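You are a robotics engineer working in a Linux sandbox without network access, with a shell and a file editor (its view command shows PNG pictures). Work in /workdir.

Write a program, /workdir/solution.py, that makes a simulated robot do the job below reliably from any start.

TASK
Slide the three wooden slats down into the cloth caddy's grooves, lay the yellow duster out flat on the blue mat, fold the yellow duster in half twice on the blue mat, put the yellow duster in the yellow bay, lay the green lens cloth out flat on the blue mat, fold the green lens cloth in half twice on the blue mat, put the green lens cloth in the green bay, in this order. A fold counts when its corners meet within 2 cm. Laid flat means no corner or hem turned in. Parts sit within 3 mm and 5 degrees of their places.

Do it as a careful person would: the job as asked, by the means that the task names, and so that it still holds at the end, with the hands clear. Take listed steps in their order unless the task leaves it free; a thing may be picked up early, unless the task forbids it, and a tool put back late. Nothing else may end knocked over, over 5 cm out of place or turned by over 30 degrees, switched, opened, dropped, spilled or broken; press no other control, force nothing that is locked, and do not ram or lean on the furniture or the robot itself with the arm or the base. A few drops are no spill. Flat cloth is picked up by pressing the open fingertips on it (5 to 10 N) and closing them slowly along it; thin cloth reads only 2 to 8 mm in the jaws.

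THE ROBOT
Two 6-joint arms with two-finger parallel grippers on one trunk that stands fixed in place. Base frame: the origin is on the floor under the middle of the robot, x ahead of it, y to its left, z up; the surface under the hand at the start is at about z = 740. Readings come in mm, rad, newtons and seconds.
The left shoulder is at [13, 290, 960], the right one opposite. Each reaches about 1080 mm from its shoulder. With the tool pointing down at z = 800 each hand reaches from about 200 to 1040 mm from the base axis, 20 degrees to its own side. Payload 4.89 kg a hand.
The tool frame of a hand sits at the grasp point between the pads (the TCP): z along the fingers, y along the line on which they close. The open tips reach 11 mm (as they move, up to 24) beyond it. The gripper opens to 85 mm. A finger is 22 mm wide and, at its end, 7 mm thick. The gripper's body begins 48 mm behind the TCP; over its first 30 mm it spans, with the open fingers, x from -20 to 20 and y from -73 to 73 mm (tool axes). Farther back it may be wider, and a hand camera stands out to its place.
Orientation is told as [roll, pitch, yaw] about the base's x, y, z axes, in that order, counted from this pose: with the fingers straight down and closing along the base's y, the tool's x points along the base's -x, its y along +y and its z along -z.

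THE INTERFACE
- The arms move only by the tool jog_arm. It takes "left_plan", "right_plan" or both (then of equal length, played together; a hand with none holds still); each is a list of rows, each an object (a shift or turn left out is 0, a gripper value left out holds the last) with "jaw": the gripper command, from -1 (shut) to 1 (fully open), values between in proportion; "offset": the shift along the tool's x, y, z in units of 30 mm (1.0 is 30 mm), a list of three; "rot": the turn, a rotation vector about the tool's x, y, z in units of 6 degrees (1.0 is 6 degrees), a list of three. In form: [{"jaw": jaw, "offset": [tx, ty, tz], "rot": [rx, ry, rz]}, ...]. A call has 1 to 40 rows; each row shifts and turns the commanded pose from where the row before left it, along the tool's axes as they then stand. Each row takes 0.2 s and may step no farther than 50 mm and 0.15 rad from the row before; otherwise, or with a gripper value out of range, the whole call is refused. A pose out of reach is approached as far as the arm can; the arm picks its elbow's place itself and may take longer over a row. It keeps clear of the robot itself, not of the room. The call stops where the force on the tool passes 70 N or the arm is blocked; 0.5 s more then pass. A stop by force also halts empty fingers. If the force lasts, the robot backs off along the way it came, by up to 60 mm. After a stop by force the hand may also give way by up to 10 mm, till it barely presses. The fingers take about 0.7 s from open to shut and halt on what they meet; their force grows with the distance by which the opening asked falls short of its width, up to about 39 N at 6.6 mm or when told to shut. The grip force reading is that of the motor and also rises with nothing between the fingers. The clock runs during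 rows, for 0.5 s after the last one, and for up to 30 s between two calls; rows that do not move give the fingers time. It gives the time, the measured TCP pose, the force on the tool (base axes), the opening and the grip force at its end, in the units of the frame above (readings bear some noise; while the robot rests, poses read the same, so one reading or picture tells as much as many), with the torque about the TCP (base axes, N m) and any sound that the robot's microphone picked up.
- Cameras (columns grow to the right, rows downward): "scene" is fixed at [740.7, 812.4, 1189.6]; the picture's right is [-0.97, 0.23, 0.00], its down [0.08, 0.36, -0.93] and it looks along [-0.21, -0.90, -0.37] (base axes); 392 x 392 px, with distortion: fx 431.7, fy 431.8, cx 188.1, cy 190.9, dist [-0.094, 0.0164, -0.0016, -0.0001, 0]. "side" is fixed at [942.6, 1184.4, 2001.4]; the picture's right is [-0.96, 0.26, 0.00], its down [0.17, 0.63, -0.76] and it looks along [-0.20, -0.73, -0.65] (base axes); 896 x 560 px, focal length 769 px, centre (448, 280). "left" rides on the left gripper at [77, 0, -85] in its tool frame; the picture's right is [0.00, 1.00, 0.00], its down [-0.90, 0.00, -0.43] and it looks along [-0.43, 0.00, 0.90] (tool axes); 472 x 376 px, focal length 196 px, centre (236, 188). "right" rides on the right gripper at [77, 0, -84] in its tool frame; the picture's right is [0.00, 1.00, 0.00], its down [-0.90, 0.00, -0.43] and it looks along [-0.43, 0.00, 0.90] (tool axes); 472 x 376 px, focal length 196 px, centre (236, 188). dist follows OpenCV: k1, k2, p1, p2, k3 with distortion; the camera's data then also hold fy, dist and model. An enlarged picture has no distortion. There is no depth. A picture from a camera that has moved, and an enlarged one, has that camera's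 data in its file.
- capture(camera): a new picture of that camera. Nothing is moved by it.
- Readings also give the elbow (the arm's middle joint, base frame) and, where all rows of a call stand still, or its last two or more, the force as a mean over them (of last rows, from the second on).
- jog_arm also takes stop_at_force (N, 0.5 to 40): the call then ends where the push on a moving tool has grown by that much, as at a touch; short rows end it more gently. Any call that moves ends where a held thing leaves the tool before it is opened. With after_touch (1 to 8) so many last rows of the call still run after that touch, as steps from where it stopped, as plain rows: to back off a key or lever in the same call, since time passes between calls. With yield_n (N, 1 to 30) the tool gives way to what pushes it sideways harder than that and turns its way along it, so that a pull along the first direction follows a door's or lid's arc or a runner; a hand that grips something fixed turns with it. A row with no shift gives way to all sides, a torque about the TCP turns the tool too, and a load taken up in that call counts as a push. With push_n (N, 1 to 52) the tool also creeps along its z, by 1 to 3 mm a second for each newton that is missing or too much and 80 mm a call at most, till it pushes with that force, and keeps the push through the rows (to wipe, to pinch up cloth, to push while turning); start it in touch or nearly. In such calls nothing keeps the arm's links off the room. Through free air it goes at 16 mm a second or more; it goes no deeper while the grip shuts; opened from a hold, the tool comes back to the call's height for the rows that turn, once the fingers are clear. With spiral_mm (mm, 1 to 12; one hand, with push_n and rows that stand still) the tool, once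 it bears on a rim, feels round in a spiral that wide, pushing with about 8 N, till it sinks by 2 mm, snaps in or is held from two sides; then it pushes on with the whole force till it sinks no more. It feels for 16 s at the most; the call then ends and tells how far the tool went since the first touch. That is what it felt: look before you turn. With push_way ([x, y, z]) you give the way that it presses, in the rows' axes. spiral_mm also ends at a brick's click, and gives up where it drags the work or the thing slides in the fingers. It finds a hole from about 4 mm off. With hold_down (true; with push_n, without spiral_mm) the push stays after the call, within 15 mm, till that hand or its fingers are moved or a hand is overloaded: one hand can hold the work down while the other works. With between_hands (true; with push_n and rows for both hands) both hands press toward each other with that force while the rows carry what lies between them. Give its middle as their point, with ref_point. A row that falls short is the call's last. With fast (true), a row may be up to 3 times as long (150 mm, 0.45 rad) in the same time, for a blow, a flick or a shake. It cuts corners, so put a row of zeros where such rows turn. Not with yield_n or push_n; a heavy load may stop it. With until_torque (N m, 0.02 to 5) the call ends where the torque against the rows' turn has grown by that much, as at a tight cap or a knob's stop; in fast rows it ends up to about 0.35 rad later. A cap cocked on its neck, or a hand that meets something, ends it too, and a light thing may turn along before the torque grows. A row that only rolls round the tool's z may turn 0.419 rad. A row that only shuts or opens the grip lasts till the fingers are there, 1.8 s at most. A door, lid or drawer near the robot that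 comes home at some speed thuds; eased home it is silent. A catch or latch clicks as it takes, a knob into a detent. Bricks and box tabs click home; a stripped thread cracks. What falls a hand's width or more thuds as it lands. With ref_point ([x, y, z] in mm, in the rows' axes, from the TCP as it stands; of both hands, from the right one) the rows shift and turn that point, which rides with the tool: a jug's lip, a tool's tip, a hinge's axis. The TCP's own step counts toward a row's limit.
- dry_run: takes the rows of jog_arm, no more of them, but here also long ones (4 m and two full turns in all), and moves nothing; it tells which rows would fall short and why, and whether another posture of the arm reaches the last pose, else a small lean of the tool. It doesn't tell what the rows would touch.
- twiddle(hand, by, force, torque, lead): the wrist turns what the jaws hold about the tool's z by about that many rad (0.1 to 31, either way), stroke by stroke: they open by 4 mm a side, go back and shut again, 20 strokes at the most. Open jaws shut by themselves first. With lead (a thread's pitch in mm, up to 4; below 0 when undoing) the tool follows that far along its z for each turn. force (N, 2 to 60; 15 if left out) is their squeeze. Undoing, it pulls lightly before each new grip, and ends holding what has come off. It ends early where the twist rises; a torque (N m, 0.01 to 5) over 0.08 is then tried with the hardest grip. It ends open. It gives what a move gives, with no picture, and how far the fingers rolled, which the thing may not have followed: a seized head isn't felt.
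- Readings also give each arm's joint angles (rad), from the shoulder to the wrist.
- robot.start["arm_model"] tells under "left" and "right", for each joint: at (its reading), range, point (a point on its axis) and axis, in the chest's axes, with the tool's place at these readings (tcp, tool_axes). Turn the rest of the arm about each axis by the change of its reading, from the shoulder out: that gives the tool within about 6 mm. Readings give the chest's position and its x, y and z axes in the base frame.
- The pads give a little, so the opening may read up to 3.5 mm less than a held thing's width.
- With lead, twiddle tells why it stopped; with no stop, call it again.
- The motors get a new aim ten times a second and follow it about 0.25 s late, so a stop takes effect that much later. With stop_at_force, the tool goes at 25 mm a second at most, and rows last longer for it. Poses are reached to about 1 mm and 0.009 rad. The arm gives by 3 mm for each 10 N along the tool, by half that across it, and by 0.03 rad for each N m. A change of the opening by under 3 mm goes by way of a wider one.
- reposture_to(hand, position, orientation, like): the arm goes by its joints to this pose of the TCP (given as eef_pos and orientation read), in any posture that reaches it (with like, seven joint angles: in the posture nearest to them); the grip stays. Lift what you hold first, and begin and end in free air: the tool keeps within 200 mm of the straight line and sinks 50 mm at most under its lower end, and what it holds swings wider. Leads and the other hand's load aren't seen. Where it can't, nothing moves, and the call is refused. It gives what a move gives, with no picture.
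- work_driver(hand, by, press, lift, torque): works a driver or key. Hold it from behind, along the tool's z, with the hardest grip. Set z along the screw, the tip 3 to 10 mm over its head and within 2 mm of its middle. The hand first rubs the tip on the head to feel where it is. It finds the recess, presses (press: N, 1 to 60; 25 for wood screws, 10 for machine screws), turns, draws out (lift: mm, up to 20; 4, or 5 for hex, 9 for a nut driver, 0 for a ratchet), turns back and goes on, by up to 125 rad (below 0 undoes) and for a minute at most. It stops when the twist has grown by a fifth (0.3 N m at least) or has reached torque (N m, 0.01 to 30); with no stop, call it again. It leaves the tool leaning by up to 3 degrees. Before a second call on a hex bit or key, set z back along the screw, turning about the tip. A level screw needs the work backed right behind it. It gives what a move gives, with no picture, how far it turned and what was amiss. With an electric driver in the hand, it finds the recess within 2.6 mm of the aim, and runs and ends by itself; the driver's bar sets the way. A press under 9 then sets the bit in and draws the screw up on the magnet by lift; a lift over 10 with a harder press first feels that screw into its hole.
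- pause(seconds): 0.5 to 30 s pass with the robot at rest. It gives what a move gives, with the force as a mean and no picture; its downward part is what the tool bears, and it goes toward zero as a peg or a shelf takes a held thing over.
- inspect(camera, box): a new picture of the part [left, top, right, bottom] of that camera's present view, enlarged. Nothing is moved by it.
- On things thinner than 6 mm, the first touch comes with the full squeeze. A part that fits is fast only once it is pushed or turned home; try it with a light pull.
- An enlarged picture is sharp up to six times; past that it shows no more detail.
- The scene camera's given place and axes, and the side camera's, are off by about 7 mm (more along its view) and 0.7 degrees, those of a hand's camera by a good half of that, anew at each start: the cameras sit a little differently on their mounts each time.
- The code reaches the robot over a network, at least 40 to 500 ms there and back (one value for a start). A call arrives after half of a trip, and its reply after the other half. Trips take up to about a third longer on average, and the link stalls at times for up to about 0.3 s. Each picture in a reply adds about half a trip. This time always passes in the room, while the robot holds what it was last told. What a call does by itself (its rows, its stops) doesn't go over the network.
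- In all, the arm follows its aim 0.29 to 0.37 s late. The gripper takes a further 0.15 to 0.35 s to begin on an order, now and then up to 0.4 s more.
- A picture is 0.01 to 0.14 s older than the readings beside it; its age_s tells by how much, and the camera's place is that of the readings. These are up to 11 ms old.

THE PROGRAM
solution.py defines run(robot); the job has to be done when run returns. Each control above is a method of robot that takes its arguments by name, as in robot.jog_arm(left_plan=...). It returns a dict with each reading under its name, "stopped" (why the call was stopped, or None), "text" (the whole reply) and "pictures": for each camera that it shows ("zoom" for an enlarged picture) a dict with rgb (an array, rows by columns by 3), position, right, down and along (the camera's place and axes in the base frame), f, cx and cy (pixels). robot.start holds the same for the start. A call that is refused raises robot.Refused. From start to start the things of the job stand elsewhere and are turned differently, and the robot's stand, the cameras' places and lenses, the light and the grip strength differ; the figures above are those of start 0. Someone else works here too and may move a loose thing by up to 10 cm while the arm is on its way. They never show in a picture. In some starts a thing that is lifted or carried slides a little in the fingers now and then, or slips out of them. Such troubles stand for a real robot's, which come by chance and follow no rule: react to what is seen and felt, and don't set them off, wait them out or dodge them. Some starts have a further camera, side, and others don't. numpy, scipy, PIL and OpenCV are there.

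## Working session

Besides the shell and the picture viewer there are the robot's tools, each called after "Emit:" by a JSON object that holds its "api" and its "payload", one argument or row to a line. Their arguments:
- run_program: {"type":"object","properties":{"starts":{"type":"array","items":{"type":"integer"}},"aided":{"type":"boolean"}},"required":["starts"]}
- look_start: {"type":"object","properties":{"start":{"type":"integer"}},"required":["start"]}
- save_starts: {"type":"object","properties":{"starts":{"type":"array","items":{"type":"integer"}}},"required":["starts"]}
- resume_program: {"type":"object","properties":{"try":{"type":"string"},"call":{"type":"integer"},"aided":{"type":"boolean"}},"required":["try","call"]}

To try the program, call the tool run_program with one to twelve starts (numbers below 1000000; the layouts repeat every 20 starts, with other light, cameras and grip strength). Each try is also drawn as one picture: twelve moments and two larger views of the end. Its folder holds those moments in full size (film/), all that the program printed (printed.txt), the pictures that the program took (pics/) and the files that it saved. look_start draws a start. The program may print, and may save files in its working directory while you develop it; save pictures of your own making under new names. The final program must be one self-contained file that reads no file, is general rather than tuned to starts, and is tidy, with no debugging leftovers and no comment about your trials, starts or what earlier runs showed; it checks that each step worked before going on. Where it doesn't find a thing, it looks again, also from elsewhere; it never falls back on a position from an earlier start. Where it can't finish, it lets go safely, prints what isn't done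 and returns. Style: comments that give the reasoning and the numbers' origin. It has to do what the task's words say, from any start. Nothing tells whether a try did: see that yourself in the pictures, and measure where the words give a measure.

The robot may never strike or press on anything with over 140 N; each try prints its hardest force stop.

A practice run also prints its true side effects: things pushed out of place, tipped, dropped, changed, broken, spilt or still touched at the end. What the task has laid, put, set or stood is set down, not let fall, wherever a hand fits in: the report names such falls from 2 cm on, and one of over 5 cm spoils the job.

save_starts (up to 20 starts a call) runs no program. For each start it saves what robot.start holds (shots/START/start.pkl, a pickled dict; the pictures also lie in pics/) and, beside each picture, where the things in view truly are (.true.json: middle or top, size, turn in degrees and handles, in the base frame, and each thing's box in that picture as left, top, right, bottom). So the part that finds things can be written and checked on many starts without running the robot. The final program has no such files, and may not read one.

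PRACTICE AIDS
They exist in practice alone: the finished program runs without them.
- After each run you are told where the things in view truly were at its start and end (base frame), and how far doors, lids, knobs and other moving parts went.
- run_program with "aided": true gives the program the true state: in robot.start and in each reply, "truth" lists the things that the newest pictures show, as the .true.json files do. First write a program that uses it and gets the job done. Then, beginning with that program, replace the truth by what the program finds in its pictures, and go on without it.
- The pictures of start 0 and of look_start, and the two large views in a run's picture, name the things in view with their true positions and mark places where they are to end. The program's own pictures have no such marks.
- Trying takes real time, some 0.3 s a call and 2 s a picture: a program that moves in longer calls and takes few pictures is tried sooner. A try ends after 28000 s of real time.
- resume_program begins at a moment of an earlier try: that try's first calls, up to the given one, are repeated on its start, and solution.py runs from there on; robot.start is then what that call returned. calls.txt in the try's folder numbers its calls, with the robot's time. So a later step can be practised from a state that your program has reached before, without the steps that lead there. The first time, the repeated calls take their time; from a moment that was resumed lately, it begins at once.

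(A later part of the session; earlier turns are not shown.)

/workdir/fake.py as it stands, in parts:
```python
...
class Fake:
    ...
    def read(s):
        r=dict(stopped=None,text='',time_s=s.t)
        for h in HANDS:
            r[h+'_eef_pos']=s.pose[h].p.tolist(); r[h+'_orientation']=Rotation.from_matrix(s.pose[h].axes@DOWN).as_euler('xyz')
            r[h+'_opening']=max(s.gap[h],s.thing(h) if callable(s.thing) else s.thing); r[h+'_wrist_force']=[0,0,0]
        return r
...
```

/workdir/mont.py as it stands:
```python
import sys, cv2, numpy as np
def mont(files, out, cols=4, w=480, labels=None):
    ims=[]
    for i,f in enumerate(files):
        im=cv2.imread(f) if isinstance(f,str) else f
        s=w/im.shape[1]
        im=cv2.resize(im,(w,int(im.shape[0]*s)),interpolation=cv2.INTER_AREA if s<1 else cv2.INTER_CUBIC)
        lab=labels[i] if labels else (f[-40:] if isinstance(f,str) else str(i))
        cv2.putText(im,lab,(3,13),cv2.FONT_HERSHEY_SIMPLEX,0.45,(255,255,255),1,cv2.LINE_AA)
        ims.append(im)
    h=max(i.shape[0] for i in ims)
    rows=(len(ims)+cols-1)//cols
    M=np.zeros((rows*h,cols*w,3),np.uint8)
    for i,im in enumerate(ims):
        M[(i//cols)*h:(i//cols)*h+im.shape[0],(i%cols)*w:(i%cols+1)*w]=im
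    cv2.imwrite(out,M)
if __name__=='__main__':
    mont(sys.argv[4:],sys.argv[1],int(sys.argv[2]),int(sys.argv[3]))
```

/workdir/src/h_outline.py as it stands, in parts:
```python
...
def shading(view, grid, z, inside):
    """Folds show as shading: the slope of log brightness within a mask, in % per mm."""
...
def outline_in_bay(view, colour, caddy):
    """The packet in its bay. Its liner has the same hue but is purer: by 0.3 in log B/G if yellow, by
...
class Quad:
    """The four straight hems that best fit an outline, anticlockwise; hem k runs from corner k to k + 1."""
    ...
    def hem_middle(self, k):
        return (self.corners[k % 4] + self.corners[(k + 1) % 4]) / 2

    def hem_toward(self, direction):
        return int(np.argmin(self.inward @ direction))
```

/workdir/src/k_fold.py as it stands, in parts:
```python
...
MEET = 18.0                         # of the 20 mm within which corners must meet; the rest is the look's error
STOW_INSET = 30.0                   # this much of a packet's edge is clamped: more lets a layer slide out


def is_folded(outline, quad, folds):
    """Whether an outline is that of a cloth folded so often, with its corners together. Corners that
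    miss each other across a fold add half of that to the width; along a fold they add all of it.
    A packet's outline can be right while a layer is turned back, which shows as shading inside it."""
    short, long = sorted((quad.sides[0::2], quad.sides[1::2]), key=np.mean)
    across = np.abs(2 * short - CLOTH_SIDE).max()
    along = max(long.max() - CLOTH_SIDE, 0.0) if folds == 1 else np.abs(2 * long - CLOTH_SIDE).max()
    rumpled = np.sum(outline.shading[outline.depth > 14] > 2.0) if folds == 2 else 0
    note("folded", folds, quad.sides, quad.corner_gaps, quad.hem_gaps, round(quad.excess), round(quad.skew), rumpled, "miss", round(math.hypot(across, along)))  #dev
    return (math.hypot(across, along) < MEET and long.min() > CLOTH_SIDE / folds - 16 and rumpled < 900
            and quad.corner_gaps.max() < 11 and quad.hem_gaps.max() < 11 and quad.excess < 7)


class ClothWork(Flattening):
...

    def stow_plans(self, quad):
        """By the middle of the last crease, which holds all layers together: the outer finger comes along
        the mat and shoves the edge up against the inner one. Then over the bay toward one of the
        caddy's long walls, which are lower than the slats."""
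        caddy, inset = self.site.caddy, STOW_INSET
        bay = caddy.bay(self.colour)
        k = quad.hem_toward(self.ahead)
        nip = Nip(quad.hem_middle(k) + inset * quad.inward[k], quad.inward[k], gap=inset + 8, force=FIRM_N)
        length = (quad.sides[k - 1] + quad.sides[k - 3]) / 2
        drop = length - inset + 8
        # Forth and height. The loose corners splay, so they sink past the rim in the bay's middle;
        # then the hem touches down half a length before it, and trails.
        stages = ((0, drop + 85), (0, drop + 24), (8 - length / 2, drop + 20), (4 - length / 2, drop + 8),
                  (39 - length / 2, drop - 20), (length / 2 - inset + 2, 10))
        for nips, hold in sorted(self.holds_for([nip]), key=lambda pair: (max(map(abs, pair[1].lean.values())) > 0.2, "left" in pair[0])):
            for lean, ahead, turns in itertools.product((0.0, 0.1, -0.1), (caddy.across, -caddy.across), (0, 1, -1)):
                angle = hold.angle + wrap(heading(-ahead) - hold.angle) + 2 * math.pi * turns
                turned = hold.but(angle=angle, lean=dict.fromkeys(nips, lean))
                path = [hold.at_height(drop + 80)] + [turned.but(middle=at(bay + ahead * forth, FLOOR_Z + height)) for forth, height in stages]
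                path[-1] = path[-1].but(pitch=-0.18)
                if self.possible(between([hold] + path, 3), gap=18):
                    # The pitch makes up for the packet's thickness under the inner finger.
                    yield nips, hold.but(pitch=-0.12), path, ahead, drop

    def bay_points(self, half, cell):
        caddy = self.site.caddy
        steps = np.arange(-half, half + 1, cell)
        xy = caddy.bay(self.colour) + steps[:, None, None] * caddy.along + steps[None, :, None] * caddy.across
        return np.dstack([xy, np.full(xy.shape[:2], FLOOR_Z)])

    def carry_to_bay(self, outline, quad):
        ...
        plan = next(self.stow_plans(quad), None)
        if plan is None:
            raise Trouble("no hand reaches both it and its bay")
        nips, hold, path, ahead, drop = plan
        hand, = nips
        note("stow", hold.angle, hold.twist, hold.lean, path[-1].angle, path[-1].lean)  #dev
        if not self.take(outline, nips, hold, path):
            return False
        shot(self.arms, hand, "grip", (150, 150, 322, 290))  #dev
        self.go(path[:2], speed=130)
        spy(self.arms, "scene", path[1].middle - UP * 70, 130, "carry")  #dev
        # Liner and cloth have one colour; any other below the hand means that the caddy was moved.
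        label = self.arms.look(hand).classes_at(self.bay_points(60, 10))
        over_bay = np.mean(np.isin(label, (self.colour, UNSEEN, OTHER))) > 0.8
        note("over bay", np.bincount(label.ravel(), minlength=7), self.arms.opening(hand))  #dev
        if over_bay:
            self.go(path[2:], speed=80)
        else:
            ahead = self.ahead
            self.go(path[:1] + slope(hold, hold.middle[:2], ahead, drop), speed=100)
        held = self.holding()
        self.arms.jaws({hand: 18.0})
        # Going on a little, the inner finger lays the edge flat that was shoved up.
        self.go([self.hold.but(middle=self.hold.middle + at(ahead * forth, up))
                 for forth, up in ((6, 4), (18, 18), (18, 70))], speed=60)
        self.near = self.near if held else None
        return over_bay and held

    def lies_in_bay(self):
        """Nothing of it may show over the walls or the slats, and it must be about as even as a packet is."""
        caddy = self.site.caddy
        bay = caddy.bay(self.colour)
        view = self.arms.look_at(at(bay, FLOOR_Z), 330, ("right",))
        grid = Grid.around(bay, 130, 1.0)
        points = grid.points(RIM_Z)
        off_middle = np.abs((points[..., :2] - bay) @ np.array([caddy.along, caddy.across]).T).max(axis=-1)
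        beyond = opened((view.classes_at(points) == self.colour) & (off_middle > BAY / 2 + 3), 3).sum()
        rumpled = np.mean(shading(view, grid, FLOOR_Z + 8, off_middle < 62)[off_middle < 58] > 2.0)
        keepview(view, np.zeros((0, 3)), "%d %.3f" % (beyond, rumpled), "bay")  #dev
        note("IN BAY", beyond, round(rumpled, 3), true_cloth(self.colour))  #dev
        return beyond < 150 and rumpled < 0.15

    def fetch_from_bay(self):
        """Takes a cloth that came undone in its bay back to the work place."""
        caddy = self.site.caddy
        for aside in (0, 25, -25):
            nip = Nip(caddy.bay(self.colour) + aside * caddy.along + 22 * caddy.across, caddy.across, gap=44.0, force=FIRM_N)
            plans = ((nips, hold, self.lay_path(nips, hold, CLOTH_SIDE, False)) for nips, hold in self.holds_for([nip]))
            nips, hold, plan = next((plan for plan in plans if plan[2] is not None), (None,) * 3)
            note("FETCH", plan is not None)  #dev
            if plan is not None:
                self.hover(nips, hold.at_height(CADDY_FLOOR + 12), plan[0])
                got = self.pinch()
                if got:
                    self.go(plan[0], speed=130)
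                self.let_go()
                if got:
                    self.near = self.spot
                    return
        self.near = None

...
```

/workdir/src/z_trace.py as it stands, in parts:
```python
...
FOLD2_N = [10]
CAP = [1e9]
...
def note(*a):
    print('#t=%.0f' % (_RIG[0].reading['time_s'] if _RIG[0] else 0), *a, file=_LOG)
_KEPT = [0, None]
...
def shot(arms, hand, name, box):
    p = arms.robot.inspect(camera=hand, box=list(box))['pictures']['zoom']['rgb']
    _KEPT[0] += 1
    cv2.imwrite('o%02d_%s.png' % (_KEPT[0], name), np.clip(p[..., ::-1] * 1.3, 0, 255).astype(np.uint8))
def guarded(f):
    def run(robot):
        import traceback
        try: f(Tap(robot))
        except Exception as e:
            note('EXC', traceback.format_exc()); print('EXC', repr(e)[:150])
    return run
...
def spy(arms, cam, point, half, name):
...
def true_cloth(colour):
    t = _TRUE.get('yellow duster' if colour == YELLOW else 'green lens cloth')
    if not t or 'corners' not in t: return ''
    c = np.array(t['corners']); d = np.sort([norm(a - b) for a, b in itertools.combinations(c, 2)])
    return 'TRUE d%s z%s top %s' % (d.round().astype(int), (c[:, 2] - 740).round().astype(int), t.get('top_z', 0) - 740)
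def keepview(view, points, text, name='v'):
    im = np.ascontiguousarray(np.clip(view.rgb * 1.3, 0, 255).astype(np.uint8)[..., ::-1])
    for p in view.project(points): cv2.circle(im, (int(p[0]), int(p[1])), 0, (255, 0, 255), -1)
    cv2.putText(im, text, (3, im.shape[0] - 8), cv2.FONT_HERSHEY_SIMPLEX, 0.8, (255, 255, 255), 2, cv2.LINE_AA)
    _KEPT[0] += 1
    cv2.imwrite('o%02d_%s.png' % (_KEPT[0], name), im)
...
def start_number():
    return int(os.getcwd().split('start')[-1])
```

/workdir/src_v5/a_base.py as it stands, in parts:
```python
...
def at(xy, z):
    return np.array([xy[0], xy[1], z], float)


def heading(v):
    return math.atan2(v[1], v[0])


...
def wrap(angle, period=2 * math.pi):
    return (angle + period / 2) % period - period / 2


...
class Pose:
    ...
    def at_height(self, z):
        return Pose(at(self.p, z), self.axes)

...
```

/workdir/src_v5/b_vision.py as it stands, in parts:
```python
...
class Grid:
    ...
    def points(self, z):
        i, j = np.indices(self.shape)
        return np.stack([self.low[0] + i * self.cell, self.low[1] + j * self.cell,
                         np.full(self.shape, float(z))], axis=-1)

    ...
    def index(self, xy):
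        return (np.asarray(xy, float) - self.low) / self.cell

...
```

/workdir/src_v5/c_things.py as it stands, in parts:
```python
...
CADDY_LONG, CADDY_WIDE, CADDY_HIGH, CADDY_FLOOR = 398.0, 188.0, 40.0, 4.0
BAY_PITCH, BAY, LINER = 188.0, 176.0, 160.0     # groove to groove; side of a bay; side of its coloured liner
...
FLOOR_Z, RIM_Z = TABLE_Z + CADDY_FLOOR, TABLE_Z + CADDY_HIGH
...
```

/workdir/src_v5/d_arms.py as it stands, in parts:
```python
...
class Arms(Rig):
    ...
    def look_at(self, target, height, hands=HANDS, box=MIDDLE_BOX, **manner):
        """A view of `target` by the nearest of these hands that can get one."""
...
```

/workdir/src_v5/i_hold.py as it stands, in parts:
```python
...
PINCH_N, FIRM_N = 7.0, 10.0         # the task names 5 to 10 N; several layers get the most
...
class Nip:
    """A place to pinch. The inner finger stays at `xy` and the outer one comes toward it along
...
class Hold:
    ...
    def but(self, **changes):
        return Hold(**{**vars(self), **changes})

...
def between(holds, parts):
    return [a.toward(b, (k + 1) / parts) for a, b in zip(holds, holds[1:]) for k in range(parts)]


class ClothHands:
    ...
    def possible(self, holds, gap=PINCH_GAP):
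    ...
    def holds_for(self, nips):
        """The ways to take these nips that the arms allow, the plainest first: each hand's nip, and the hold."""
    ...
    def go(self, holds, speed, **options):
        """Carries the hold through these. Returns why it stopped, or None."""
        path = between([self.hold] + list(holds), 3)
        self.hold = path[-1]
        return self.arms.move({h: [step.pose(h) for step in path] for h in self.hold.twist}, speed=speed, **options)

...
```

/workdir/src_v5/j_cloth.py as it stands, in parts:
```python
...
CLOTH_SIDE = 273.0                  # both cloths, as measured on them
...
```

View /workdir/v/m.png

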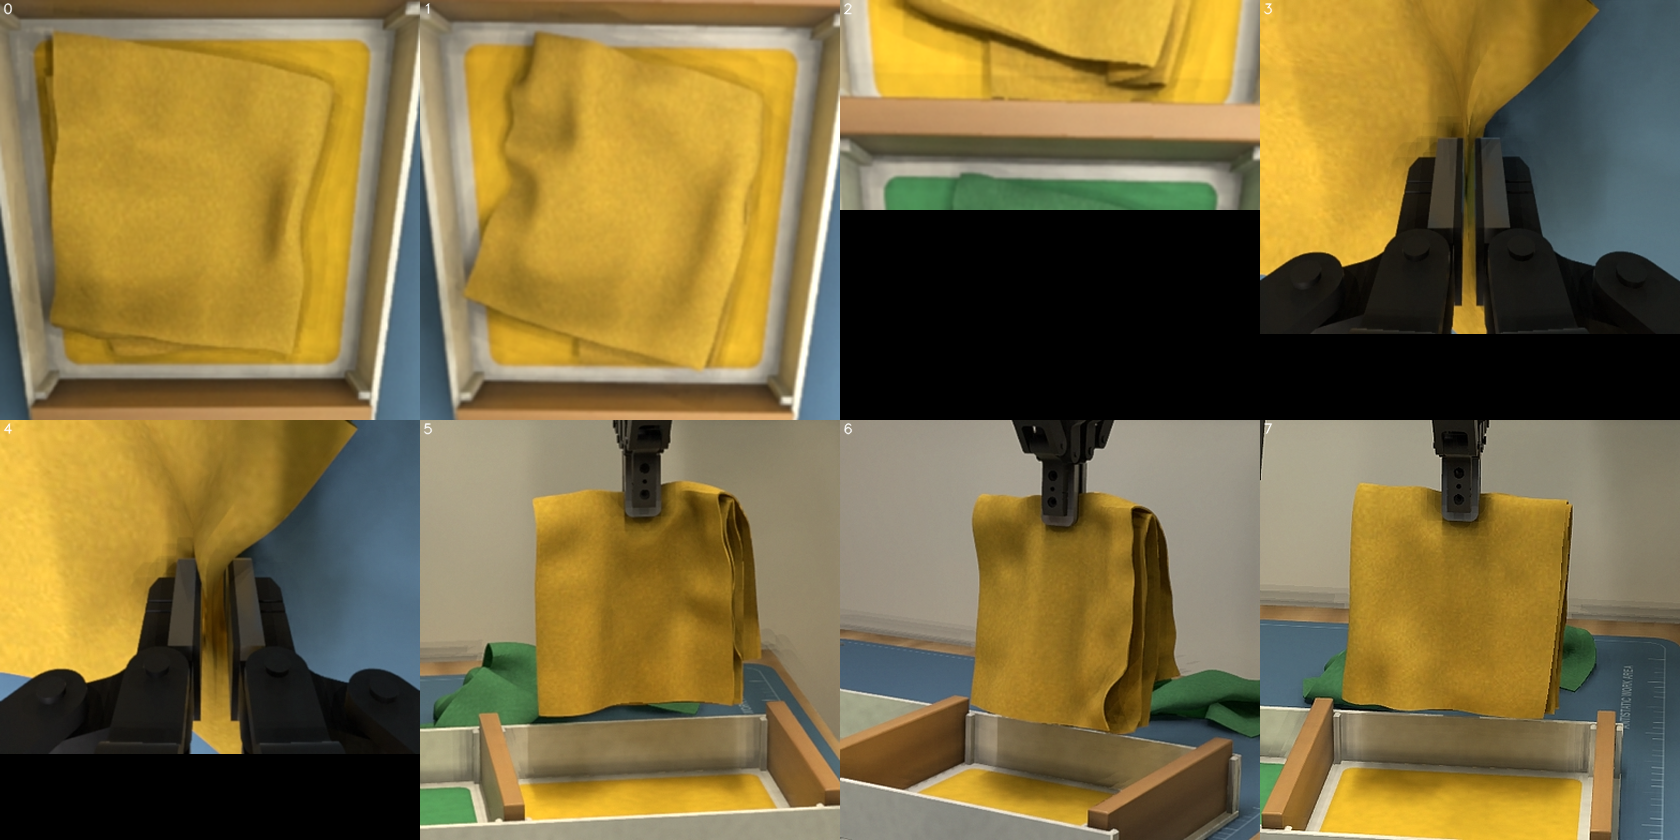

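```bash
cd /workdir && for v in 1 2 3 4; do echo v$v; grep -n -E "inset|INSET" src_v$v/k_fold.py 2>/dev/null | head -8; done; grep -h -A3 -E "^#.* stow" runs/0*/log.txt | grep -c stow; for f in $(grep -l -E "^#.* stow" runs/0*/log.txt); do echo $f; grep -E "^#" $f | grep -A3 " stow" | grep -E "stow|pinched|over bay|BAY" | cut -c1-110; done | tail -90; ls runs/0*/o*carry*.png | wc -l
```

```text
v1
v2
v3
v4
30:        """The two ends of the line that halves hems k and k + 2. `open_end` is the inset and lean at
36:            inset, lean = open_end if open_end and inward @ self.ahead > 0 else (SIDE_INSET, None)
37:            nips.append(Nip(middle + (np.median((near - middle) @ inward) + inset) * inward + FOLD_GAP / 2 * closing,
56:                    if self.has_room(down[1], hold.span / 2 + SIDE_INSET) and self.possible(between([hold] + path, 2)):
59:    def lower_layer_came(self, hand, inset):
62:        edge = nip.xy - inset * nip.inward
125:    def stow_plans(self, quad, inset):
132:        nip = Nip(quad.hem_middle(k) + inset * quad.inward[k], quad.inward[k], gap=inset + 8, force=FIRM_N)
25
runs/023_start12/log.txt
#t=562 stow X -0.039978687123290335 {'left': 0.0} {'left': 0.0} -1.5716807956152523 {'left': 0.0}
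#t=576 pinched [2.1] [2.1]
#t=599 INBAY TRUE d[113 114 127 129 152 183] z[ 5 34  6 13] top 50.0
#t=914 stow X -0.01999733397315051 {'left': 0.0} {'left': 0.0} -1.5716807956152523 {'left': 0.0}
#t=928 pinched [3.9] [2.1]
#t=949 INBAY TRUE d[101 125 157 158 183 204] z[ 5 10 10  5] top 65.0
runs/023_start3/log.txt
#t=362 stow Y -0.003310731982304027 {'left': 1.5707963267948966} {'left': 0.0} -1.5526179593805647 {'left': 0.
#t=379 pinched [2.0] [2.0]
#t=404 INBAY TRUE d[ 28 129 178 181 182 190] z[ 7 57 45 57] top 93.0
#t=726 stow Y 4.440892098500626e-16 {'left': -1.5707963267948966} {'left': 0.0} 4.730567347799021 {'left': 0.0
#t=746 pinched [5.3] [5.3]
#t=776 INBAY TRUE d[103 131 133 138 169 185] z[ 5 12 12 18] top 37.0
runs/029_start120/log.txt
#t=508 stow 34 -0.009997667286484102 {'right': -2.220446049250313e-16} {'right': 0.0} -1.5659029101190471 {'ri
#t=521 pinched ['right'] [7.6] [4.8]
#t=527 over bay [  0   0 169   0   0   0   0] 4.3
#t=538 IN BAY 0 0.123 TRUE d[119 126 127 132 177 179] z[11 15 10 13] top 36.0
runs/029_start125/log.txt
#t=395 stow 44 -0.0199973339731514 {'right': 2.220446049250313e-16} {'right': 0.0} -1.5870364518404574 {'right
#t=409 pinched ['right'] [7.0] [4.3]
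#t=415 over bay [  0   0 169   0   0   0   0] 4.0
#t=426 IN BAY 8 0.215 TRUE d[100 126 131 131 172 173] z[15 17 22  5] top 40.0
runs/029_start131/log.txt
#t=307 stow 44 0.01000573901827373 {'right': -4.440892098500626e-16} {'right': 0.0} -1.5716896805617504 {'righ
#t=321 pinched ['right'] [3.1] [3.1]
#t=327 over bay [  0   0 169   0   0   0   0] 3.6
#t=337 IN BAY 0 0.016 TRUE d[122 132 134 138 185 187] z[11  5 21 17] top 40.0
runs/029_start138/log.txt
#t=500 stow 34 -0.016416401745130926 {'right': 2.220446049250313e-16} {'right': 0.0} -1.5386144126622292 {'rig
#t=512 pinched ['right'] [6.2] [3.4]
#t=518 over bay [  0   0 169   0   0   0   0] 3.4
#t=528 IN BAY 0 0.073 TRUE d[123 125 132 137 182 184] z[16 24 18 15] top 36.0
runs/030_start140/log.txt
#t=344 stow 32 -0.009228806930813516 {'right': -2.220446049250313e-16} {'right': 0.0} -1.5728174114082585 {'ri
#t=357 pinched ['right'] [6.9] [2.8]
#t=362 over bay [  0   0 169   0   0   0   0] 2.8
#t=372 IN BAY 0 0.094 TRUE d[127 132 132 133 181 190] z[20 22 18  5] top 30.0
runs/030_start141/log.txt
#t=796 stow 40 0.0 {'right': 0.0} {'right': 0.0} -1.5852509220773838 {'right': 0.0}
#t=811 pinched ['right'] [7.2] [7.0]
#t=816 over bay [  0   0 169   0   0   0   0] 3.5
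#t=829 IN BAY 0 0.141 TRUE d[108 126 134 142 175 182] z[ 6 25 19 19] top 33.0
#t=1360 stow 40 -0.014694773733948452 {'right': 2.220446049250313e-16} {'right': 0.0} -1.5857764714932454 {'ri
#t=1374 pinched ['right'] [3.3] [2.8]
#t=1381 over bay [  0   0   0 169   0   0   0] 2.8
#t=1394 IN BAY 0 0.092 TRUE d[118 132 133 137 182 186] z[ 6 12 26 26] top 46.0
runs/030_start142/log.txt
#t=345 stow 32 -0.009999666686664632 {'right': 0.0} {'right': 0.0} -1.5592752507540726 {'right': 0.0}
#t=359 pinched ['right'] [8.2] [3.6]
#t=365 over bay [  0   0 169   0   0   0   0] 3.6
#t=378 IN BAY 0 0.065 TRUE d[123 130 138 146 188 192] z[16 16  5 17] top 33.0
#t=906 stow 32 -0.018589481205667724 {'right': -2.220446049250313e-16} {'right': 0.0} -1.5594140954585465 {'ri
#t=920 pinched ['right'] [8.3] [4.8]
#t=926 over bay [  0   0   0 169   0   0   0] 4.7
#t=938 IN BAY 0 0.228 TRUE d[110 135 138 148 188 188] z[ 7 12 15 14] top 38.0
#t=1336 stow 32 0.02036340508522194 {'right': 0.0} {'right': 0.0} -1.5591017615322873 {'right': 0.0}
#t=1350 pinched ['right'] [6.0] [3.6]
#t=1357 over bay [  0   0   0 169   0   0   0] 3.6
#t=1368 IN BAY 0 0.421 TRUE d[ 93 119 122 133 162 167] z[10 17  9 12] top 57.0
runs/030_start143/log.txt
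#t=414 stow 40 -0.009999666686664632 {'right': -2.220446049250313e-16} {'right': 0.0} -1.558510445549971 {'rig
#t=428 pinched ['right'] [9.7] [9.7]
#t=434 over bay [  0   0 169   0   0   0   0] 9.1
#t=445 IN BAY 2475 0.238 TRUE d[ 69 113 194 197 200 229] z[ 5 66 41 15] top 70.0
runs/030_start145/log.txt
#t=356 stow 40 0.00019353991515291824 {'right': 2.220446049250313e-16} {'right': 0.0} -1.592516214071169 {'rig
#t=370 pinched ['right'] [9.6] [4.1]
#t=376 over bay [  0   0 169   0   0   0   0] 4.1
#t=386 IN BAY 0 0.026 TRUE d[101 132 136 136 169 188] z[ 6 18 23 15] top 32.0
runs/030_start146/log.txt
#t=1052 stow 32 -0.029119366444408268 {'right': 0.0} {'right': 0.0} -1.5734039951216854 {'right': 0.0}
#t=1066 pinched ['right'] [7.8] [4.6]
#t=1072 over bay [  0   0 169   0   0   0   0] 3.8
#t=1083 IN BAY 0 0.181 TRUE d[116 127 137 145 184 189] z[12 14 15 15] top 40.0
runs/030_start147/log.txt
#t=275 stow 40 0.0 {'right': 0.0} {'right': 0.0} -1.5771656264783669 {'right': 0.0}
#t=288 pinched ['right'] [7.5] [4.8]
#t=294 over bay [  0   0 169   0   0   0   0] 4.1
#t=304 IN BAY 0 0.317 TRUE d[102 115 121 129 160 163] z[10 18 12 48] top 60.0
#t=1130 stow 40 -0.009997667286484546 {'right': 0.0} {'right': 0.0} -1.5763162123218966 {'right': 0.0}
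#t=1143 pinched ['right'] [10.7] [10.7]
#t=1149 over bay [  0   0 169   0   0   0   0] 2.3
#t=1159 IN BAY 0 0.098 TRUE d[113 126 133 134 179 179] z[16 19  5  5] top 59.0
runs/030_start148/log.txt
#t=1302 stow 32 -0.034464053254260385 {'right': 2.220446049250313e-16} {'right': 0.0} -1.5957486892793624 {'ri
#t=1314 pinched ['right'] [6.3] [4.0]
#t=1320 over bay [  0   0 169   0   0   0   0] 4.0
#t=1329 IN BAY 0 0.134 TRUE d[120 126 141 144 183 193] z[ 7 10  9 20] top 39.0
27
```

```bash
cd /workdir && python3 mont.py v/m.png 6 280 $(ls runs/0*/o*carry*.png | tail -24)
```

```text
(no output)
```

View /workdir/v/m.png

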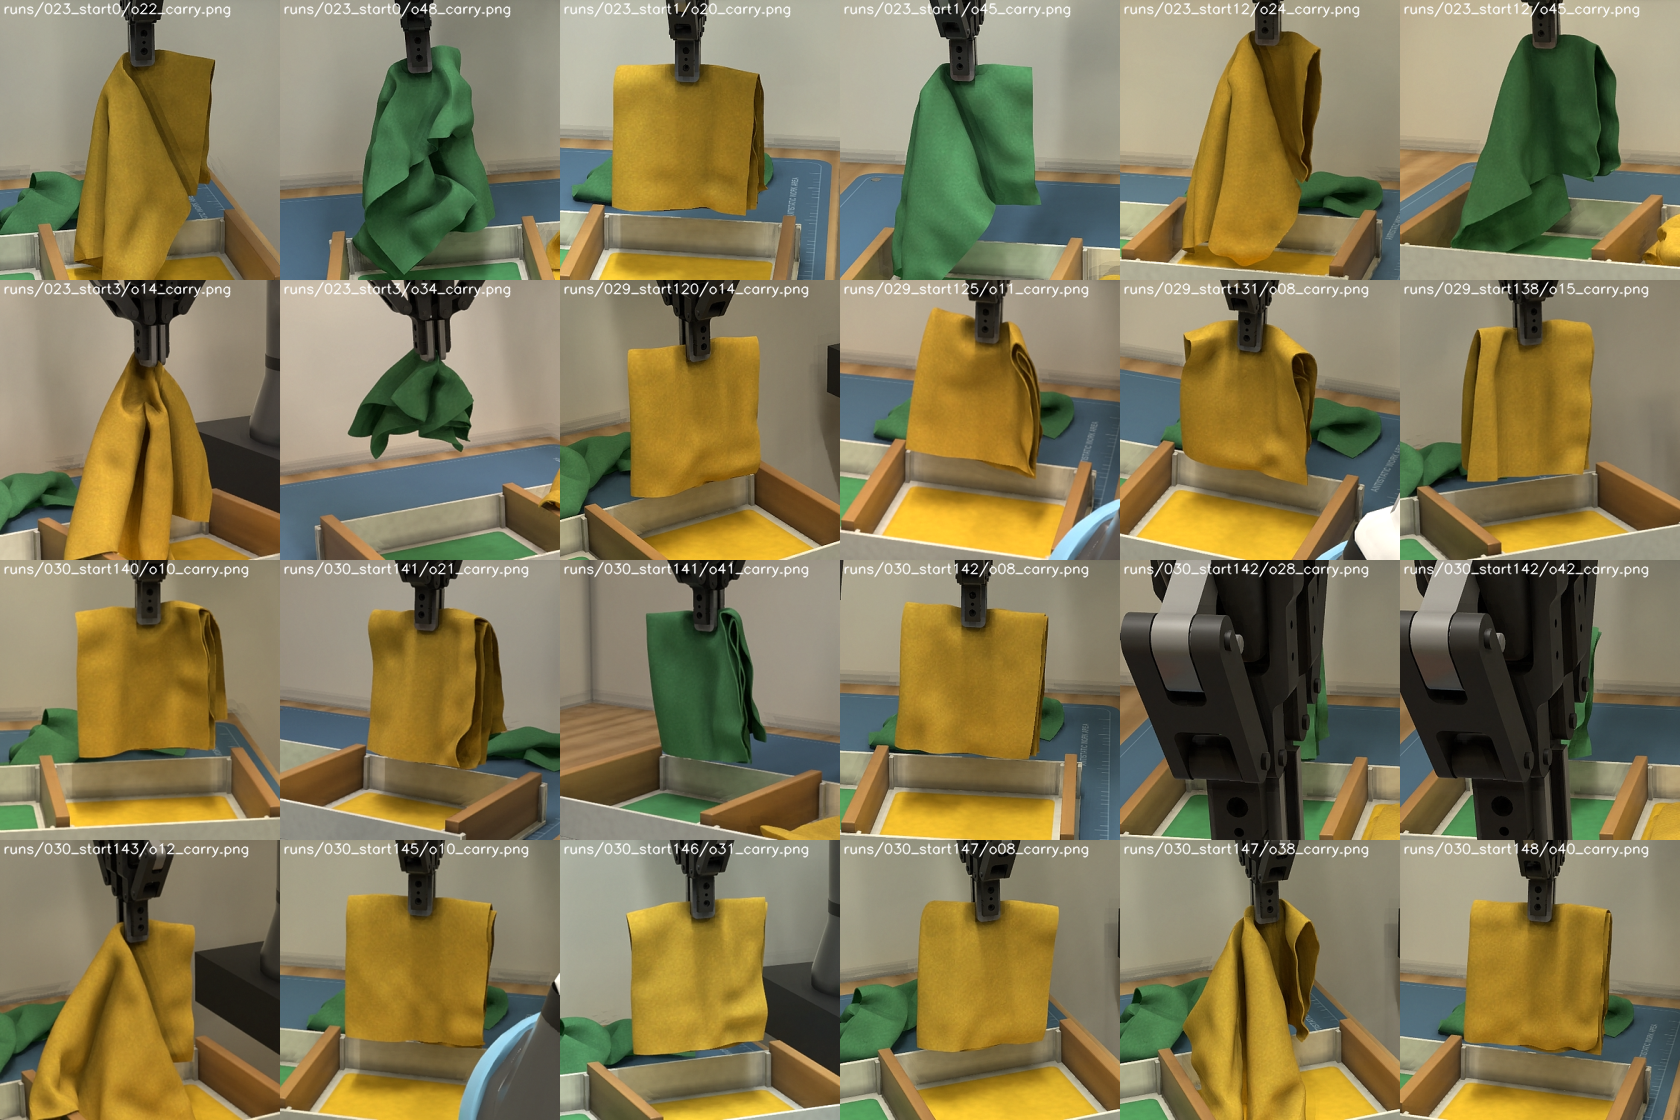

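```bash
cd /workdir && for s in 140 142 143 145 147; do echo == $s; awk '/^#.* stow/{c=1} c&&c<9&&!/^#t=[0-9]+ (pic|bare)/{print substr($0,1,135); c++}' runs/030_start$s/log.txt | grep -v "n40\|stow" | head -6; done; echo; awk '/^#.* fold None/{c=1} c&&c<8{print substr($0,1,200); c++}' runs/030_start140/log.txt | head -8;  awk '/^#.* fold \(/{c=1} c&&c<8{print substr($0,1,200); c++}' runs/030_start140/log.txt | head -8; nproc
```

```text
== 140
   t=348.7 w=843 l n14 p[ 431.1  480.4 1077.5] e[ 1.1  0.4 -2.5] F[-0.1  0.1 -0.4] o14.4 | r n14 p[528.2 130.5 795.9] e[-0.6 -0.3 -3.8]
   t=350.1 w=847 r n3 p[528.2 131.3 765.2] e[-0.6  0.5 -3.5] F[-0.5  0.   3.4] o39.9 |   
   t=351.4 w=851 r n3 p[528.2 131.3 765. ] e[-0.6  0.5 -3.7] F[-1.2 -2.   8.7] o39.9 |  {'push_n': 10.0} 
   t=355.1 w=873 r n15 p[548.7 132.  766.7] e[0.5 0.9 1.7] F[-2.1  0.4  9.8] o6.9 |  {'push_n': 10.0} 
   t=357.1 w=882 r n3 p[549.6 130.4 785.3] e[ 0.8 -0.2 -4.4] F[0.3 0.4 0.4] o2.8 |   
#t=357 pinched ['right'] [6.9] [2.8]
== 142
   t=349.5 w=764 l n14 p[ 430.7  481.9 1076. ] e[ 0.7  1.9 -4. ] F[ 0.1 -0.1 -0.1] o13.9 | r n14 p[501.3 150.7 794.5] e[-0.8  0.5 -5.2]
   t=351.6 w=769 r n3 p[501.9 150.9 765.2] e[-0.2  0.7 -3.5] F[-0.8 -0.7  3.6] o40.1 |   
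   t=353.1 w=774 r n3 p[502.2 150.9 764.9] e[ 0.1  0.7 -3.8] F[-1.2 -2.6  9.2] o40.8 |  {'push_n': 10.0} 
   t=357.1 w=791 r n15 p[521.8 151.3 766.2] e[-0.4  0.7  1.3] F[-2.3  0.3  9.5] o8.2 |  {'push_n': 10.0} 
   t=359.3 w=801 r n3 p[522.6 149.1 785.8] e[ 0.5 -0.9 -3.9] F[ 0.2  1.1 -0.5] o3.6 |   
#t=359 pinched ['right'] [8.2] [3.6]
== 143
   t=418.8 w=1026 l n14 p[ 433.   481.2 1076.6] e[ 3.   1.2 -3.4] F[-1.2  0.3  0.3] o14.5 | r n14 p[510.7 106.8 794.5] e[-1.4  0.5 -5.2
   t=420.6 w=1030 r n3 p[510.8 106.6 764.3] e[-1.3  0.3 -4.4] F[-0.4 -0.1  2.4] o48.5 |   
   t=422.1 w=1031 r n3 p[510.7 106.6 764. ] e[-1.4  0.3 -4.7] F[-0.8 -1.3  7.4] o48.9 |  {'push_n': 10.0} 
   t=426.6 w=1051 r n18 p[534.9 106.9 766.3] e[0.2 0.5 2.3] F[-2.5 -0.   9.3] o9.7 |  {'push_n': 10.0} 
   t=428.1 w=1058 r n3 p[536.  105.  785.3] e[-0.1 -1.1 -4.4] F[ 0.  -0.3 -0.1] o9.7 |   
#t=428 pinched ['right'] [9.7] [9.7]
== 145
   t=361.0 w=883 l n14 p[ 427.9  478.9 1074.3] e[-2.1 -1.1 -5.7] F[-0.5  0.4 -0.6] o13.3 | r n14 p[489.6 139.4 795.8] e[ 1.5 -0.6 -3.9]
   t=362.5 w=886 r n3 p[488.  139.2 764.6] e[-0.1 -0.8 -4.1] F[ 0.9 -0.2  0.7] o47.9 |   
   t=363.8 w=889 r n3 p[488.6 139.  764. ] e[ 0.5 -1.  -4.7] F[-1.5 -2.   8.9] o48.7 |  {'push_n': 10.0} 
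   t=368.2 w=909 r n18 p[512.3 140.  766.4] e[-0.3  0.9  2.4] F[-2.3  0.   9.9] o9.6 |  {'push_n': 10.0} 
   t=370.2 w=918 r n3 p[511.2 139.8 785.7] e[-0.9 -0.2 -4. ] F[ 0.  -0.4  0. ] o4.1 |   
#t=370 pinched ['right'] [9.6] [4.1]
== 147
   t=279.3 w=685 l n14 p[ 432.   479.2 1077.7] e[ 2.  -0.8 -2.3] F[-0.1  0.3  0.5] o14.1 | r n14 p[511.7 126.9 794.2] e[-1.4  0.6 -5.5]
   t=281.0 w=688 r n3 p[511.8 126.7 764.6] e[-1.3  0.4 -4.1] F[-0.4 -1.   2.1] o48.6 |   
   t=282.3 w=690 r n3 p[512.3 126.7 764.3] e[-0.8  0.4 -4.4] F[-1.  -0.9  7.6] o49.3 |  {'push_n': 10.0} 
   t=286.7 w=715 r n18 p[536.2 127.3 766.3] e[-0.1  0.5  2. ] F[-2.5 -0.3  9.2] o7.5 |  {'push_n': 10.0} 
   t=288.1 w=721 r n3 p[537.3 125.5 785.6] e[ 0.2 -0.8 -4.1] F[-0.5  0.9 -0.1] o4.8 |   
#t=288 pinched ['right'] [7.5] [4.8]

#t=279 fold None -0.29932517899037014 {'right': -0.009212904331778349, 'left': -0.009212904331778349} {'right': 0.0, 'left': 0.0} -0.7 [-0.8  0.6]
   t=283.5 w=618 l n17 p[631.  249.3 796.8] e[ 0.3 -0.1 -2.2] F[-0.4  0.   0.7] o37.9 | r n17 p[558.9  14.2 797.6] e[ 0.8  0.  -1.4] F[-0.5 -0.4 -0.6] o37.9 |   
   t=285.1 w=622 l n3 p[631.  249.7 766.1] e[ 0.3  0.3 -1.9] F[-1.   0.3 -1. ] o37.9 | r n3 p[558.6  14.3 767.2] e[ 0.5  0.1 -0.8] F[-0.1 -0.5  0. ] o37.9 |   
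   t=286.4 w=625 l n3 p[631.4 249.8 764.3] e[ 0.7  0.4 -3.7] F[-1.2  0.1  5.4] o38.3 | r n3 p[558.9  14.1 764. ] e[ 0.8 -0.1 -4. ] F[-0.7 -0.4  5.4] o37.9 |  {'push_n': 7.0} 
   t=289.9 w=639 l n14 p[648.9 244.2 765.6] e[-0.6  0.2  1.3] F[-1.6  0.7  7. ] o2.3 | r n14 p[576.5   8.8 765.6] e[-0.5  0.3  1.6] F[-1.2  1.4  6.6] o2.6 |  {'push_n': 7.0} 
   t=291.2 w=644 l n3 p[649.1 244.  785.5] e[ 0.3  0.3 -3.5] F[-0.2  0.4  0.2] o2.3 | r n3 p[575.6   7.6 785.4] e[-0.6 -0.8 -3.6] F[ 0.4  0.  -0.7] o2.6 |   
#t=291 pinched ['right', 'left'] [2.6, 2.3] [2.6, 2.3]
#t=306 fold (14.0, 0.3) 0.8971739086442394 {'right': -0.024962423187816496, 'left': -0.024962423187816496} {'right': 0.3, 'left': 0.17} 0.0 [-1. -0.]
   t=312.0 w=701 l n21 p[544.  169.7 797.4] e[-1.   0.9 -3.1] F[ 0.7 -0.3 -0.1] o38.4 | r n21 p[639.   92.9 797.7] e[ 0.  -0.5 -3.5] F[0.1 0.  0.1] o38.8 |   
   t=313.5 w=706 l n3 p[545.2 170.  765.4] e[ 0.2  1.2 -4.1] F[-0.4  1.4  0.9] o38.4 | r n3 p[638.6  91.8 767.3] e[-0.4 -1.6 -2.9] F[-0.6 -0.6  1.7] o38.8 |   
   t=314.8 w=710 l n3 p[545.3 169.9 765.1] e[ 0.3  1.1 -4.4] F[-1.3  1.6  9. ] o38.4 | r n3 p[639.2  93.6 766.4] e[ 0.2  0.2 -3.8] F[ 0.9 -0.8  7.7] o38.8 |  {'push_n': 10.0} 
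   t=318.3 w=728 l n14 p[556.7 183.  766.6] e[-0.9 -1.4  1.5] F[-1.7 -1.9 10.2] o5.2 | r n14 p[650.2 107.4 767.7] e[-1.2 -0.8  1.3] F[-1.6 -2.2 11.1] o4.2 |  {'push_n': 10.0} 
   t=319.7 w=737 l n3 p[557.2 184.4 786.3] e[-0.   1.1 -4.2] F[-0.2  0.2  0.2] o4.7 | r n3 p[650.7 106.7 785.7] e[-0.5 -1.2 -5.5] F[-0.2  0.4  0.2] o4.2 |   
#t=320 pinched ['right', 'left'] [4.2, 5.2] [4.2, 4.7]
2
```

```bash
cd /workdir && python3 - <<'E'
p='src/k_fold.py'; s=open(p).read()
a=s.index('    def stow_plans('); b=s.index('    def bay_points(')
s=s[:a]+'''    def stow_plans(self, quad):
        """By the middle of the last crease, which holds all layers together: the outer finger comes along
        the mat and shoves the edge up against the inner one. Hanging, the layers splay, and lowered straight
        into the bay they would land apart. So the packet trails in over a long wall, which draws them out."""
        caddy = self.site.caddy
        bay = caddy.bay(self.colour)
        k = quad.hem_toward(self.ahead)
        nip = Nip(quad.hem_middle(k) + STOW_INSET * quad.inward[k], quad.inward[k], gap=STOW_INSET + 8, force=FIRM_N)
        length = (quad.sides[k - 1] + quad.sides[k - 3]) / 2
        drop, wall = length - STOW_INSET + 8, -CADDY_WIDE / 2
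        # Forth from the bay's middle, and height over its floor; the wall's top is at 36.
        stages = ((wall - 95, drop + 70), (wall - 90, drop + 25), (wall - 75, drop + 2), (wall, 60),
                  (wall / 2, 34), (0, 16), (length / 2 - STOW_INSET + 4, 10))
        ways = sorted((caddy.across, -caddy.across), key=lambda ahead: ahead @ (self.spot - bay))
        holds = sorted(self.holds_for([nip]), key=lambda pair: (max(map(abs, pair[1].lean.values())) > 0.2, "left" in pair[0]))
        for ahead, (nips, hold), lean, turns in itertools.product(ways, holds, (0.0, 0.1, -0.1), (0, 1, -1)):
            angle = hold.angle + wrap(heading(-ahead) - hold.angle) + 2 * math.pi * turns
            turned = hold.but(angle=angle, lean=dict.fromkeys(nips, lean))
            path = [hold.at_height(drop + 74)]
            path += [turned.but(middle=at(bay + ahead * forth, FLOOR_Z + height)) for forth, height in stages]
            path[-1] = path[-1].but(pitch=-0.18)
            if self.possible(between([hold] + path, 3), gap=18):
                # The pitch keeps the outer finger on the mat, under the lowest layer.
                yield nips, hold.but(pitch=STOW_PITCH), path, ahead, drop

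'''+s[b:]
s=s.replace('''def is_folded(''','''STOW_PITCH = -0.12  #dev


def is_folded(''',1).replace('slide out\n\n\nSTOW_PITCH','slide out\nSTOW_PITCH')
a=s.index('    def lies_in_bay('); b=s.index('    def fetch_from_bay(')
s=s[:a]+'''    def lies_in_bay(self):
        """Its outline must still be a packet's. The edge that was held keeps a dent and a bulge; in the
        rest, a layer that is turned back shows as a sharp edge."""
        caddy = self.site.caddy
        bay = caddy.bay(self.colour)
        view = self.arms.look_at(at(bay, FLOOR_Z), 330, ("right",))
        outline = outline_in_bay(view, self.colour, caddy)
        keepview(view, np.zeros((0, 3)), "", "bay")  #dev
        dump(dict(view=vars(view), caddy=(caddy.middle, caddy.angle), colour=self.colour, ahead=self.ahead))  #dev
        if outline is None:
            return False
        quad = Quad(outline)
        k = quad.hem_toward(self.ahead)
        loose = (outline.depth > 12) & ((outline.grid.points(0)[..., :2] - quad.hem_middle(k)) @ quad.inward[k] > 45)
        edges = np.sum(outline.shading[loose] > 4.0)
        share = outline.area / (CLOTH_SIDE / 2) ** 2
        beyond = np.abs((outline.rim - bay) @ np.array([caddy.along, caddy.across]).T).max() - BAY / 2
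        note("IN BAY", round(beyond), round(share, 2), edges, *(np.roll(a, -k).round() for a in (quad.sides, quad.corner_gaps, quad.hem_gaps)), round(quad.skew), true_cloth(self.colour))  #dev
        return (beyond < 8 and 0.87 < share < 1.15 and edges < 400 and quad.corner_gaps.max() < 20
                and np.delete(quad.hem_gaps, k).max() < 18 and quad.skew < 14)

'''+s[b:]
s=s.replace('''        self.near = self.near if held else None
        return over_bay and held''','''        self.near, self.ahead = self.near if held else None, ahead
        return over_bay and held''')
s=s.replace('''        shot(self.arms, hand, "grip", (150, 150, 322, 290))  #dev
''','''        spy(self.arms, "scene", self.hold.middle, 70, "grip")  #dev
''')
s=s.replace('''            self.go(path[2:], speed=80)
''','''            self.go(path[2:], speed=80)
            spy(self.arms, "scene", path[-1].middle - at(ahead * 40, 0), 130, "laid")  #dev
''')
open(p,'w').write(s)
p='src/z_trace.py'; s=open(p).read()
s+='''def dump(d):
    _pickle.dump(d, open('o%02d.pkl' % _KEPT[0], 'wb'))
'''
open(p,'w').write(s)
E
cat > src/exp20.py <<'E'
_run = run
def run(robot):
    global STOW_INSET, STOW_PITCH
    n = start_number()
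    CAP[0] = 1400
    FOLD2_N[0] = (10, 6)[n % 2]
    STOW_INSET, STOW_PITCH = ((30, -0.12), (22, -0.12), (27, -0.04))[n % 3]
    _run(robot)
run = guarded(run)
E
./mk.sh exp20; cat fake.py; python3 fake.py 0 5 2>&1 | tail -30
```

```text
unused globals []
unknown attrs ['hand']
unused attrs ['above', 'apply', 'loss', 'misfit', 'mix', 'nips_at', 'offer', 'outlines', 'placed', 'wood_within']
2374 lines; longest 192
import pickle,sys,numpy as np,os,json,glob,math,time
os.makedirs('/tmp/fk',exist_ok=True); os.chdir('/tmp/fk'); sys.path.insert(0,'/workdir')
import solution as S
from solution import *
def truth(n):
    T={}
    for f in glob.glob('/workdir/shots/%d/pics/*.true.json'%n):
        for t in json.load(open(f))['things']: T[t['name']+(str(t['centre']) if 'slat' in t['name'] else '')]=t
    return T
class Fake:
    class Refused(Exception): pass
    def __init__(s,n):
        s.start=pickle.load(open('/workdir/shots/%d/start.pkl'%n,'rb')); T=truth(n)
        s.pose={h:Pose(s.start[h+'_eef_pos'],DOWN) for h in HANDS}; s.gap=dict.fromkeys(HANDS,85.); s.t=0; s.thing=3.4
        s.mat=Mat(np.array(T['blue mat']['top'][:2]),1300,540,math.radians(T['blue mat']['yaw']))
        y,g=np.array(T['yellow bay']['top'][:2]),np.array(T['green bay']['top'][:2]); s.caddy=Caddy((y+g)/2,heading(g-y))
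        s.slats=[Slat.standing(t['centre'][:2],math.radians(t['yaw'])) for k,t in T.items() if 'slat' in k]
        s.polys=[]; s.worst=99; s.spare=99
    def read(s):
        r=dict(stopped=None,text='',time_s=s.t)
        for h in HANDS:
            r[h+'_eef_pos']=s.pose[h].p.tolist(); r[h+'_orientation']=Rotation.from_matrix(s.pose[h].axes@DOWN).as_euler('xyz')
            r[h+'_opening']=max(s.gap[h],s.thing(h) if callable(s.thing) else s.thing); r[h+'_wrist_force']=[0,0,0]
        return r
    def jog_arm(s,left_plan=None,right_plan=None,**k):
        n=len(left_plan or right_plan); assert 1<=n<=40
        for i in range(n):
            for h,pl in(('left',left_plan),('right',right_plan)):
                if pl:
                    assert len(pl)==n
                    row=pl[i]; o=np.array(row.get('offset',[0,0,0]))*30; r=np.array(row.get('rot',[0,0,0]))*math.radians(6)
                    assert norm(o)<=50 and norm(r)<=0.15,(o,r)
                    p=s.pose[h]; s.pose[h]=Pose(p.p+p.axes@o,p.axes@turn(r))
                    if 'jaw' in row: s.gap[h]=(row['jaw']+1)/2*85
            P={h:Posture(h,s.pose[h]) for h in HANDS}; g=P['left'].gap_to(P['right']); sp=min(p.spare for p in P.values())
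            if g<min(s.worst,0) or sp<min(s.spare,-8): print('   tight t=%.0f'%s.t,round(g),round(sp),s.pose['left'].p,s.pose['right'].p)
            s.worst=min(s.worst,g); s.spare=min(s.spare,sp)
        s.t+=n*.2+.7; return s.read()
    def pic(s,h,box=None):
        p=s.pose[h]; f,cx,cy,W,H=196.,236.,188.,472,376
        if box: k=2; f*=k; cx=(cx-box[0])*k; cy=(cy-box[1])*k; W,H=(box[2]-box[0])*k,(box[3]-box[1])*k
        c=dict(position=p.p+p.axes@[77,0,-85],right=p.axes@[0,1,0],down=p.axes@unit([-.9,0,-.43]),along=p.axes@unit([-.43,0,.9]),f=f,cx=cx,cy=cy,rgb=np.zeros((H,W,3),np.uint8))
        v=View(c,np.zeros(6),False); px=np.stack(np.indices((H,W))[::-1],-1)
        im=c['rgb']; im[:]=(170,130,90); P=v.on_level(px,740); im[s.mat.room(P)>0]=(85,115,140)
        P=v.on_level(px,741.5)[...,:2]
        for poly,col in s.polys:
            ins=np.ones((H,W),bool)
            for a,b in zip(poly,np.roll(poly,-1,0)): ins&=(P-a)@left_of(b-a)>0
            im[ins]=col
        P=v.on_level(px,744); im[s.caddy.distance(P)<0]=(200,195,178)
        for col,rgb in((YELLOW,(220,175,40)),(GREEN,(70,130,75))):
            im[np.abs((P[...,:2]-s.caddy.bay(col))@np.array([s.caddy.along,s.caddy.across]).T).max(-1)<80]=rgb
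        rays=v.rays(px)
        for sl in s.slats:
            o=(v.place-sl.centre)@sl.axes; d=rays@sl.axes+1e-9; t1,t2=(-SLAT_SIZE/2-o)/d,(SLAT_SIZE/2-o)/d
            a,b=np.minimum(t1,t2).max(-1),np.maximum(t1,t2).min(-1); im[(a<b)&(a>0)]=(180,125,82)
        c['rgb']=cv2.GaussianBlur(im,(0,0),.6); return c
    def capture(s,camera): return dict(s.read(),pictures={camera:s.pic(camera)})
    def inspect(s,camera,box): return dict(s.read(),pictures={'zoom':s.pic(camera if camera in HANDS else 'left',box if camera in HANDS else (0,0,20,20))})
def rect(mid,ang,a,b):
    u,v=way(ang),left_of(way(ang)); return np.array([mid-u*a/2-v*b/2,mid+u*a/2-v*b/2,mid+u*a/2+v*b/2,mid-u*a/2+v*b/2])
def setup(n):
    r=Fake(n); arms=Arms(r); site=Site(arms); site.mat=arms.mat=r.mat; site.caddy=r.caddy; return r,arms,site
def cloth_test(n,colour,extra=False):
    r,arms,site=setup(n); r.slats=[seated_slat(r.caddy,k) for k in(1,0,-1)]
    rgb=(200,155,45) if colour==YELLOW else (60,115,65)
    w=ClothWork(site,colour); m=r.mat.middle
    r.polys=[(rect(m+(-110,160),.5,150,170),rgb)] if colour==YELLOW else [(rect(m+(-80,-530),.2,230,110),rgb)]
    state=[0]
    def after(name,f):
        g=getattr(w,name)
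        def h(*a,**k):
            out=g(*a,**k); f(*a,**k); return out
        setattr(w,name,h)
    def laid(*a,**k):
        state[0]+=1; p=rect(w.spot,heading(w.ahead),*{1:(235,273),2:(240,273)}.get(state[0],(273,273)))
        if state[0]==3:
            p=rect(w.spot,heading(w.ahead),273,259)
        r.polys=[(p,rgb)]
    after('hang_and_lay',laid); after('pinch',lambda: r.polys.__setitem__(slice(None),[(rect(m,0,1,1),rgb)]))
    after('draw_taut',lambda *a:r.polys.__setitem__(0,(rect(w.spot,heading(w.ahead),273,273),rgb)))
    after('fold',lambda o,q,e=None:r.polys.__setitem__(0,(rect(w.spot,heading(w.ahead),*((137,141) if e else (141,273))),rgb)))
    after('carry_to_bay',lambda *a:r.polys.clear())
    w.run()
    if extra: w.fetch_from_bay(); r.polys=[(rect(w.spot,heading(w.ahead),137,141),rgb)]; w.open_out(*w.look())
    arms.clear_hands()
    print(n,colour,'ok t=%.0f looks %d'%(r.t,w.looks),round(r.worst),round(r.spare))
if __name__=='__main__':
    for n in map(int,sys.argv[1:]):
        for c in(YELLOW,GREEN):
            t=time.time(); note('=====',n,c); cloth_test(n,c,c==YELLOW)
Traceback (most recent call last):
  File "/workdir/fake.py", line 91, in <module>
    t=time.time(); note('=====',n,c); cloth_test(n,c,c==YELLOW)
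                                      ~~~~~~~~~~^^^^^^^^^^^^^^^
  File "/workdir/fake.py", line 84, in cloth_test
    w.run()
    ~~~~~^^
  File "/workdir/solution.py", line 2241, in run
    packet = self.fold_twice(*self.lay_flat())
  File "/workdir/solution.py", line 2105, in fold_twice
    laid = self.fold(outline, quad, second=True)
  File "/workdir/fake.py", line 73, in h
    out=g(*a,**k); f(*a,**k); return out
                   ~^^^^^^^^
TypeError: cloth_test.<locals>.<lambda>() got an unexpected keyword argument 'second'
```

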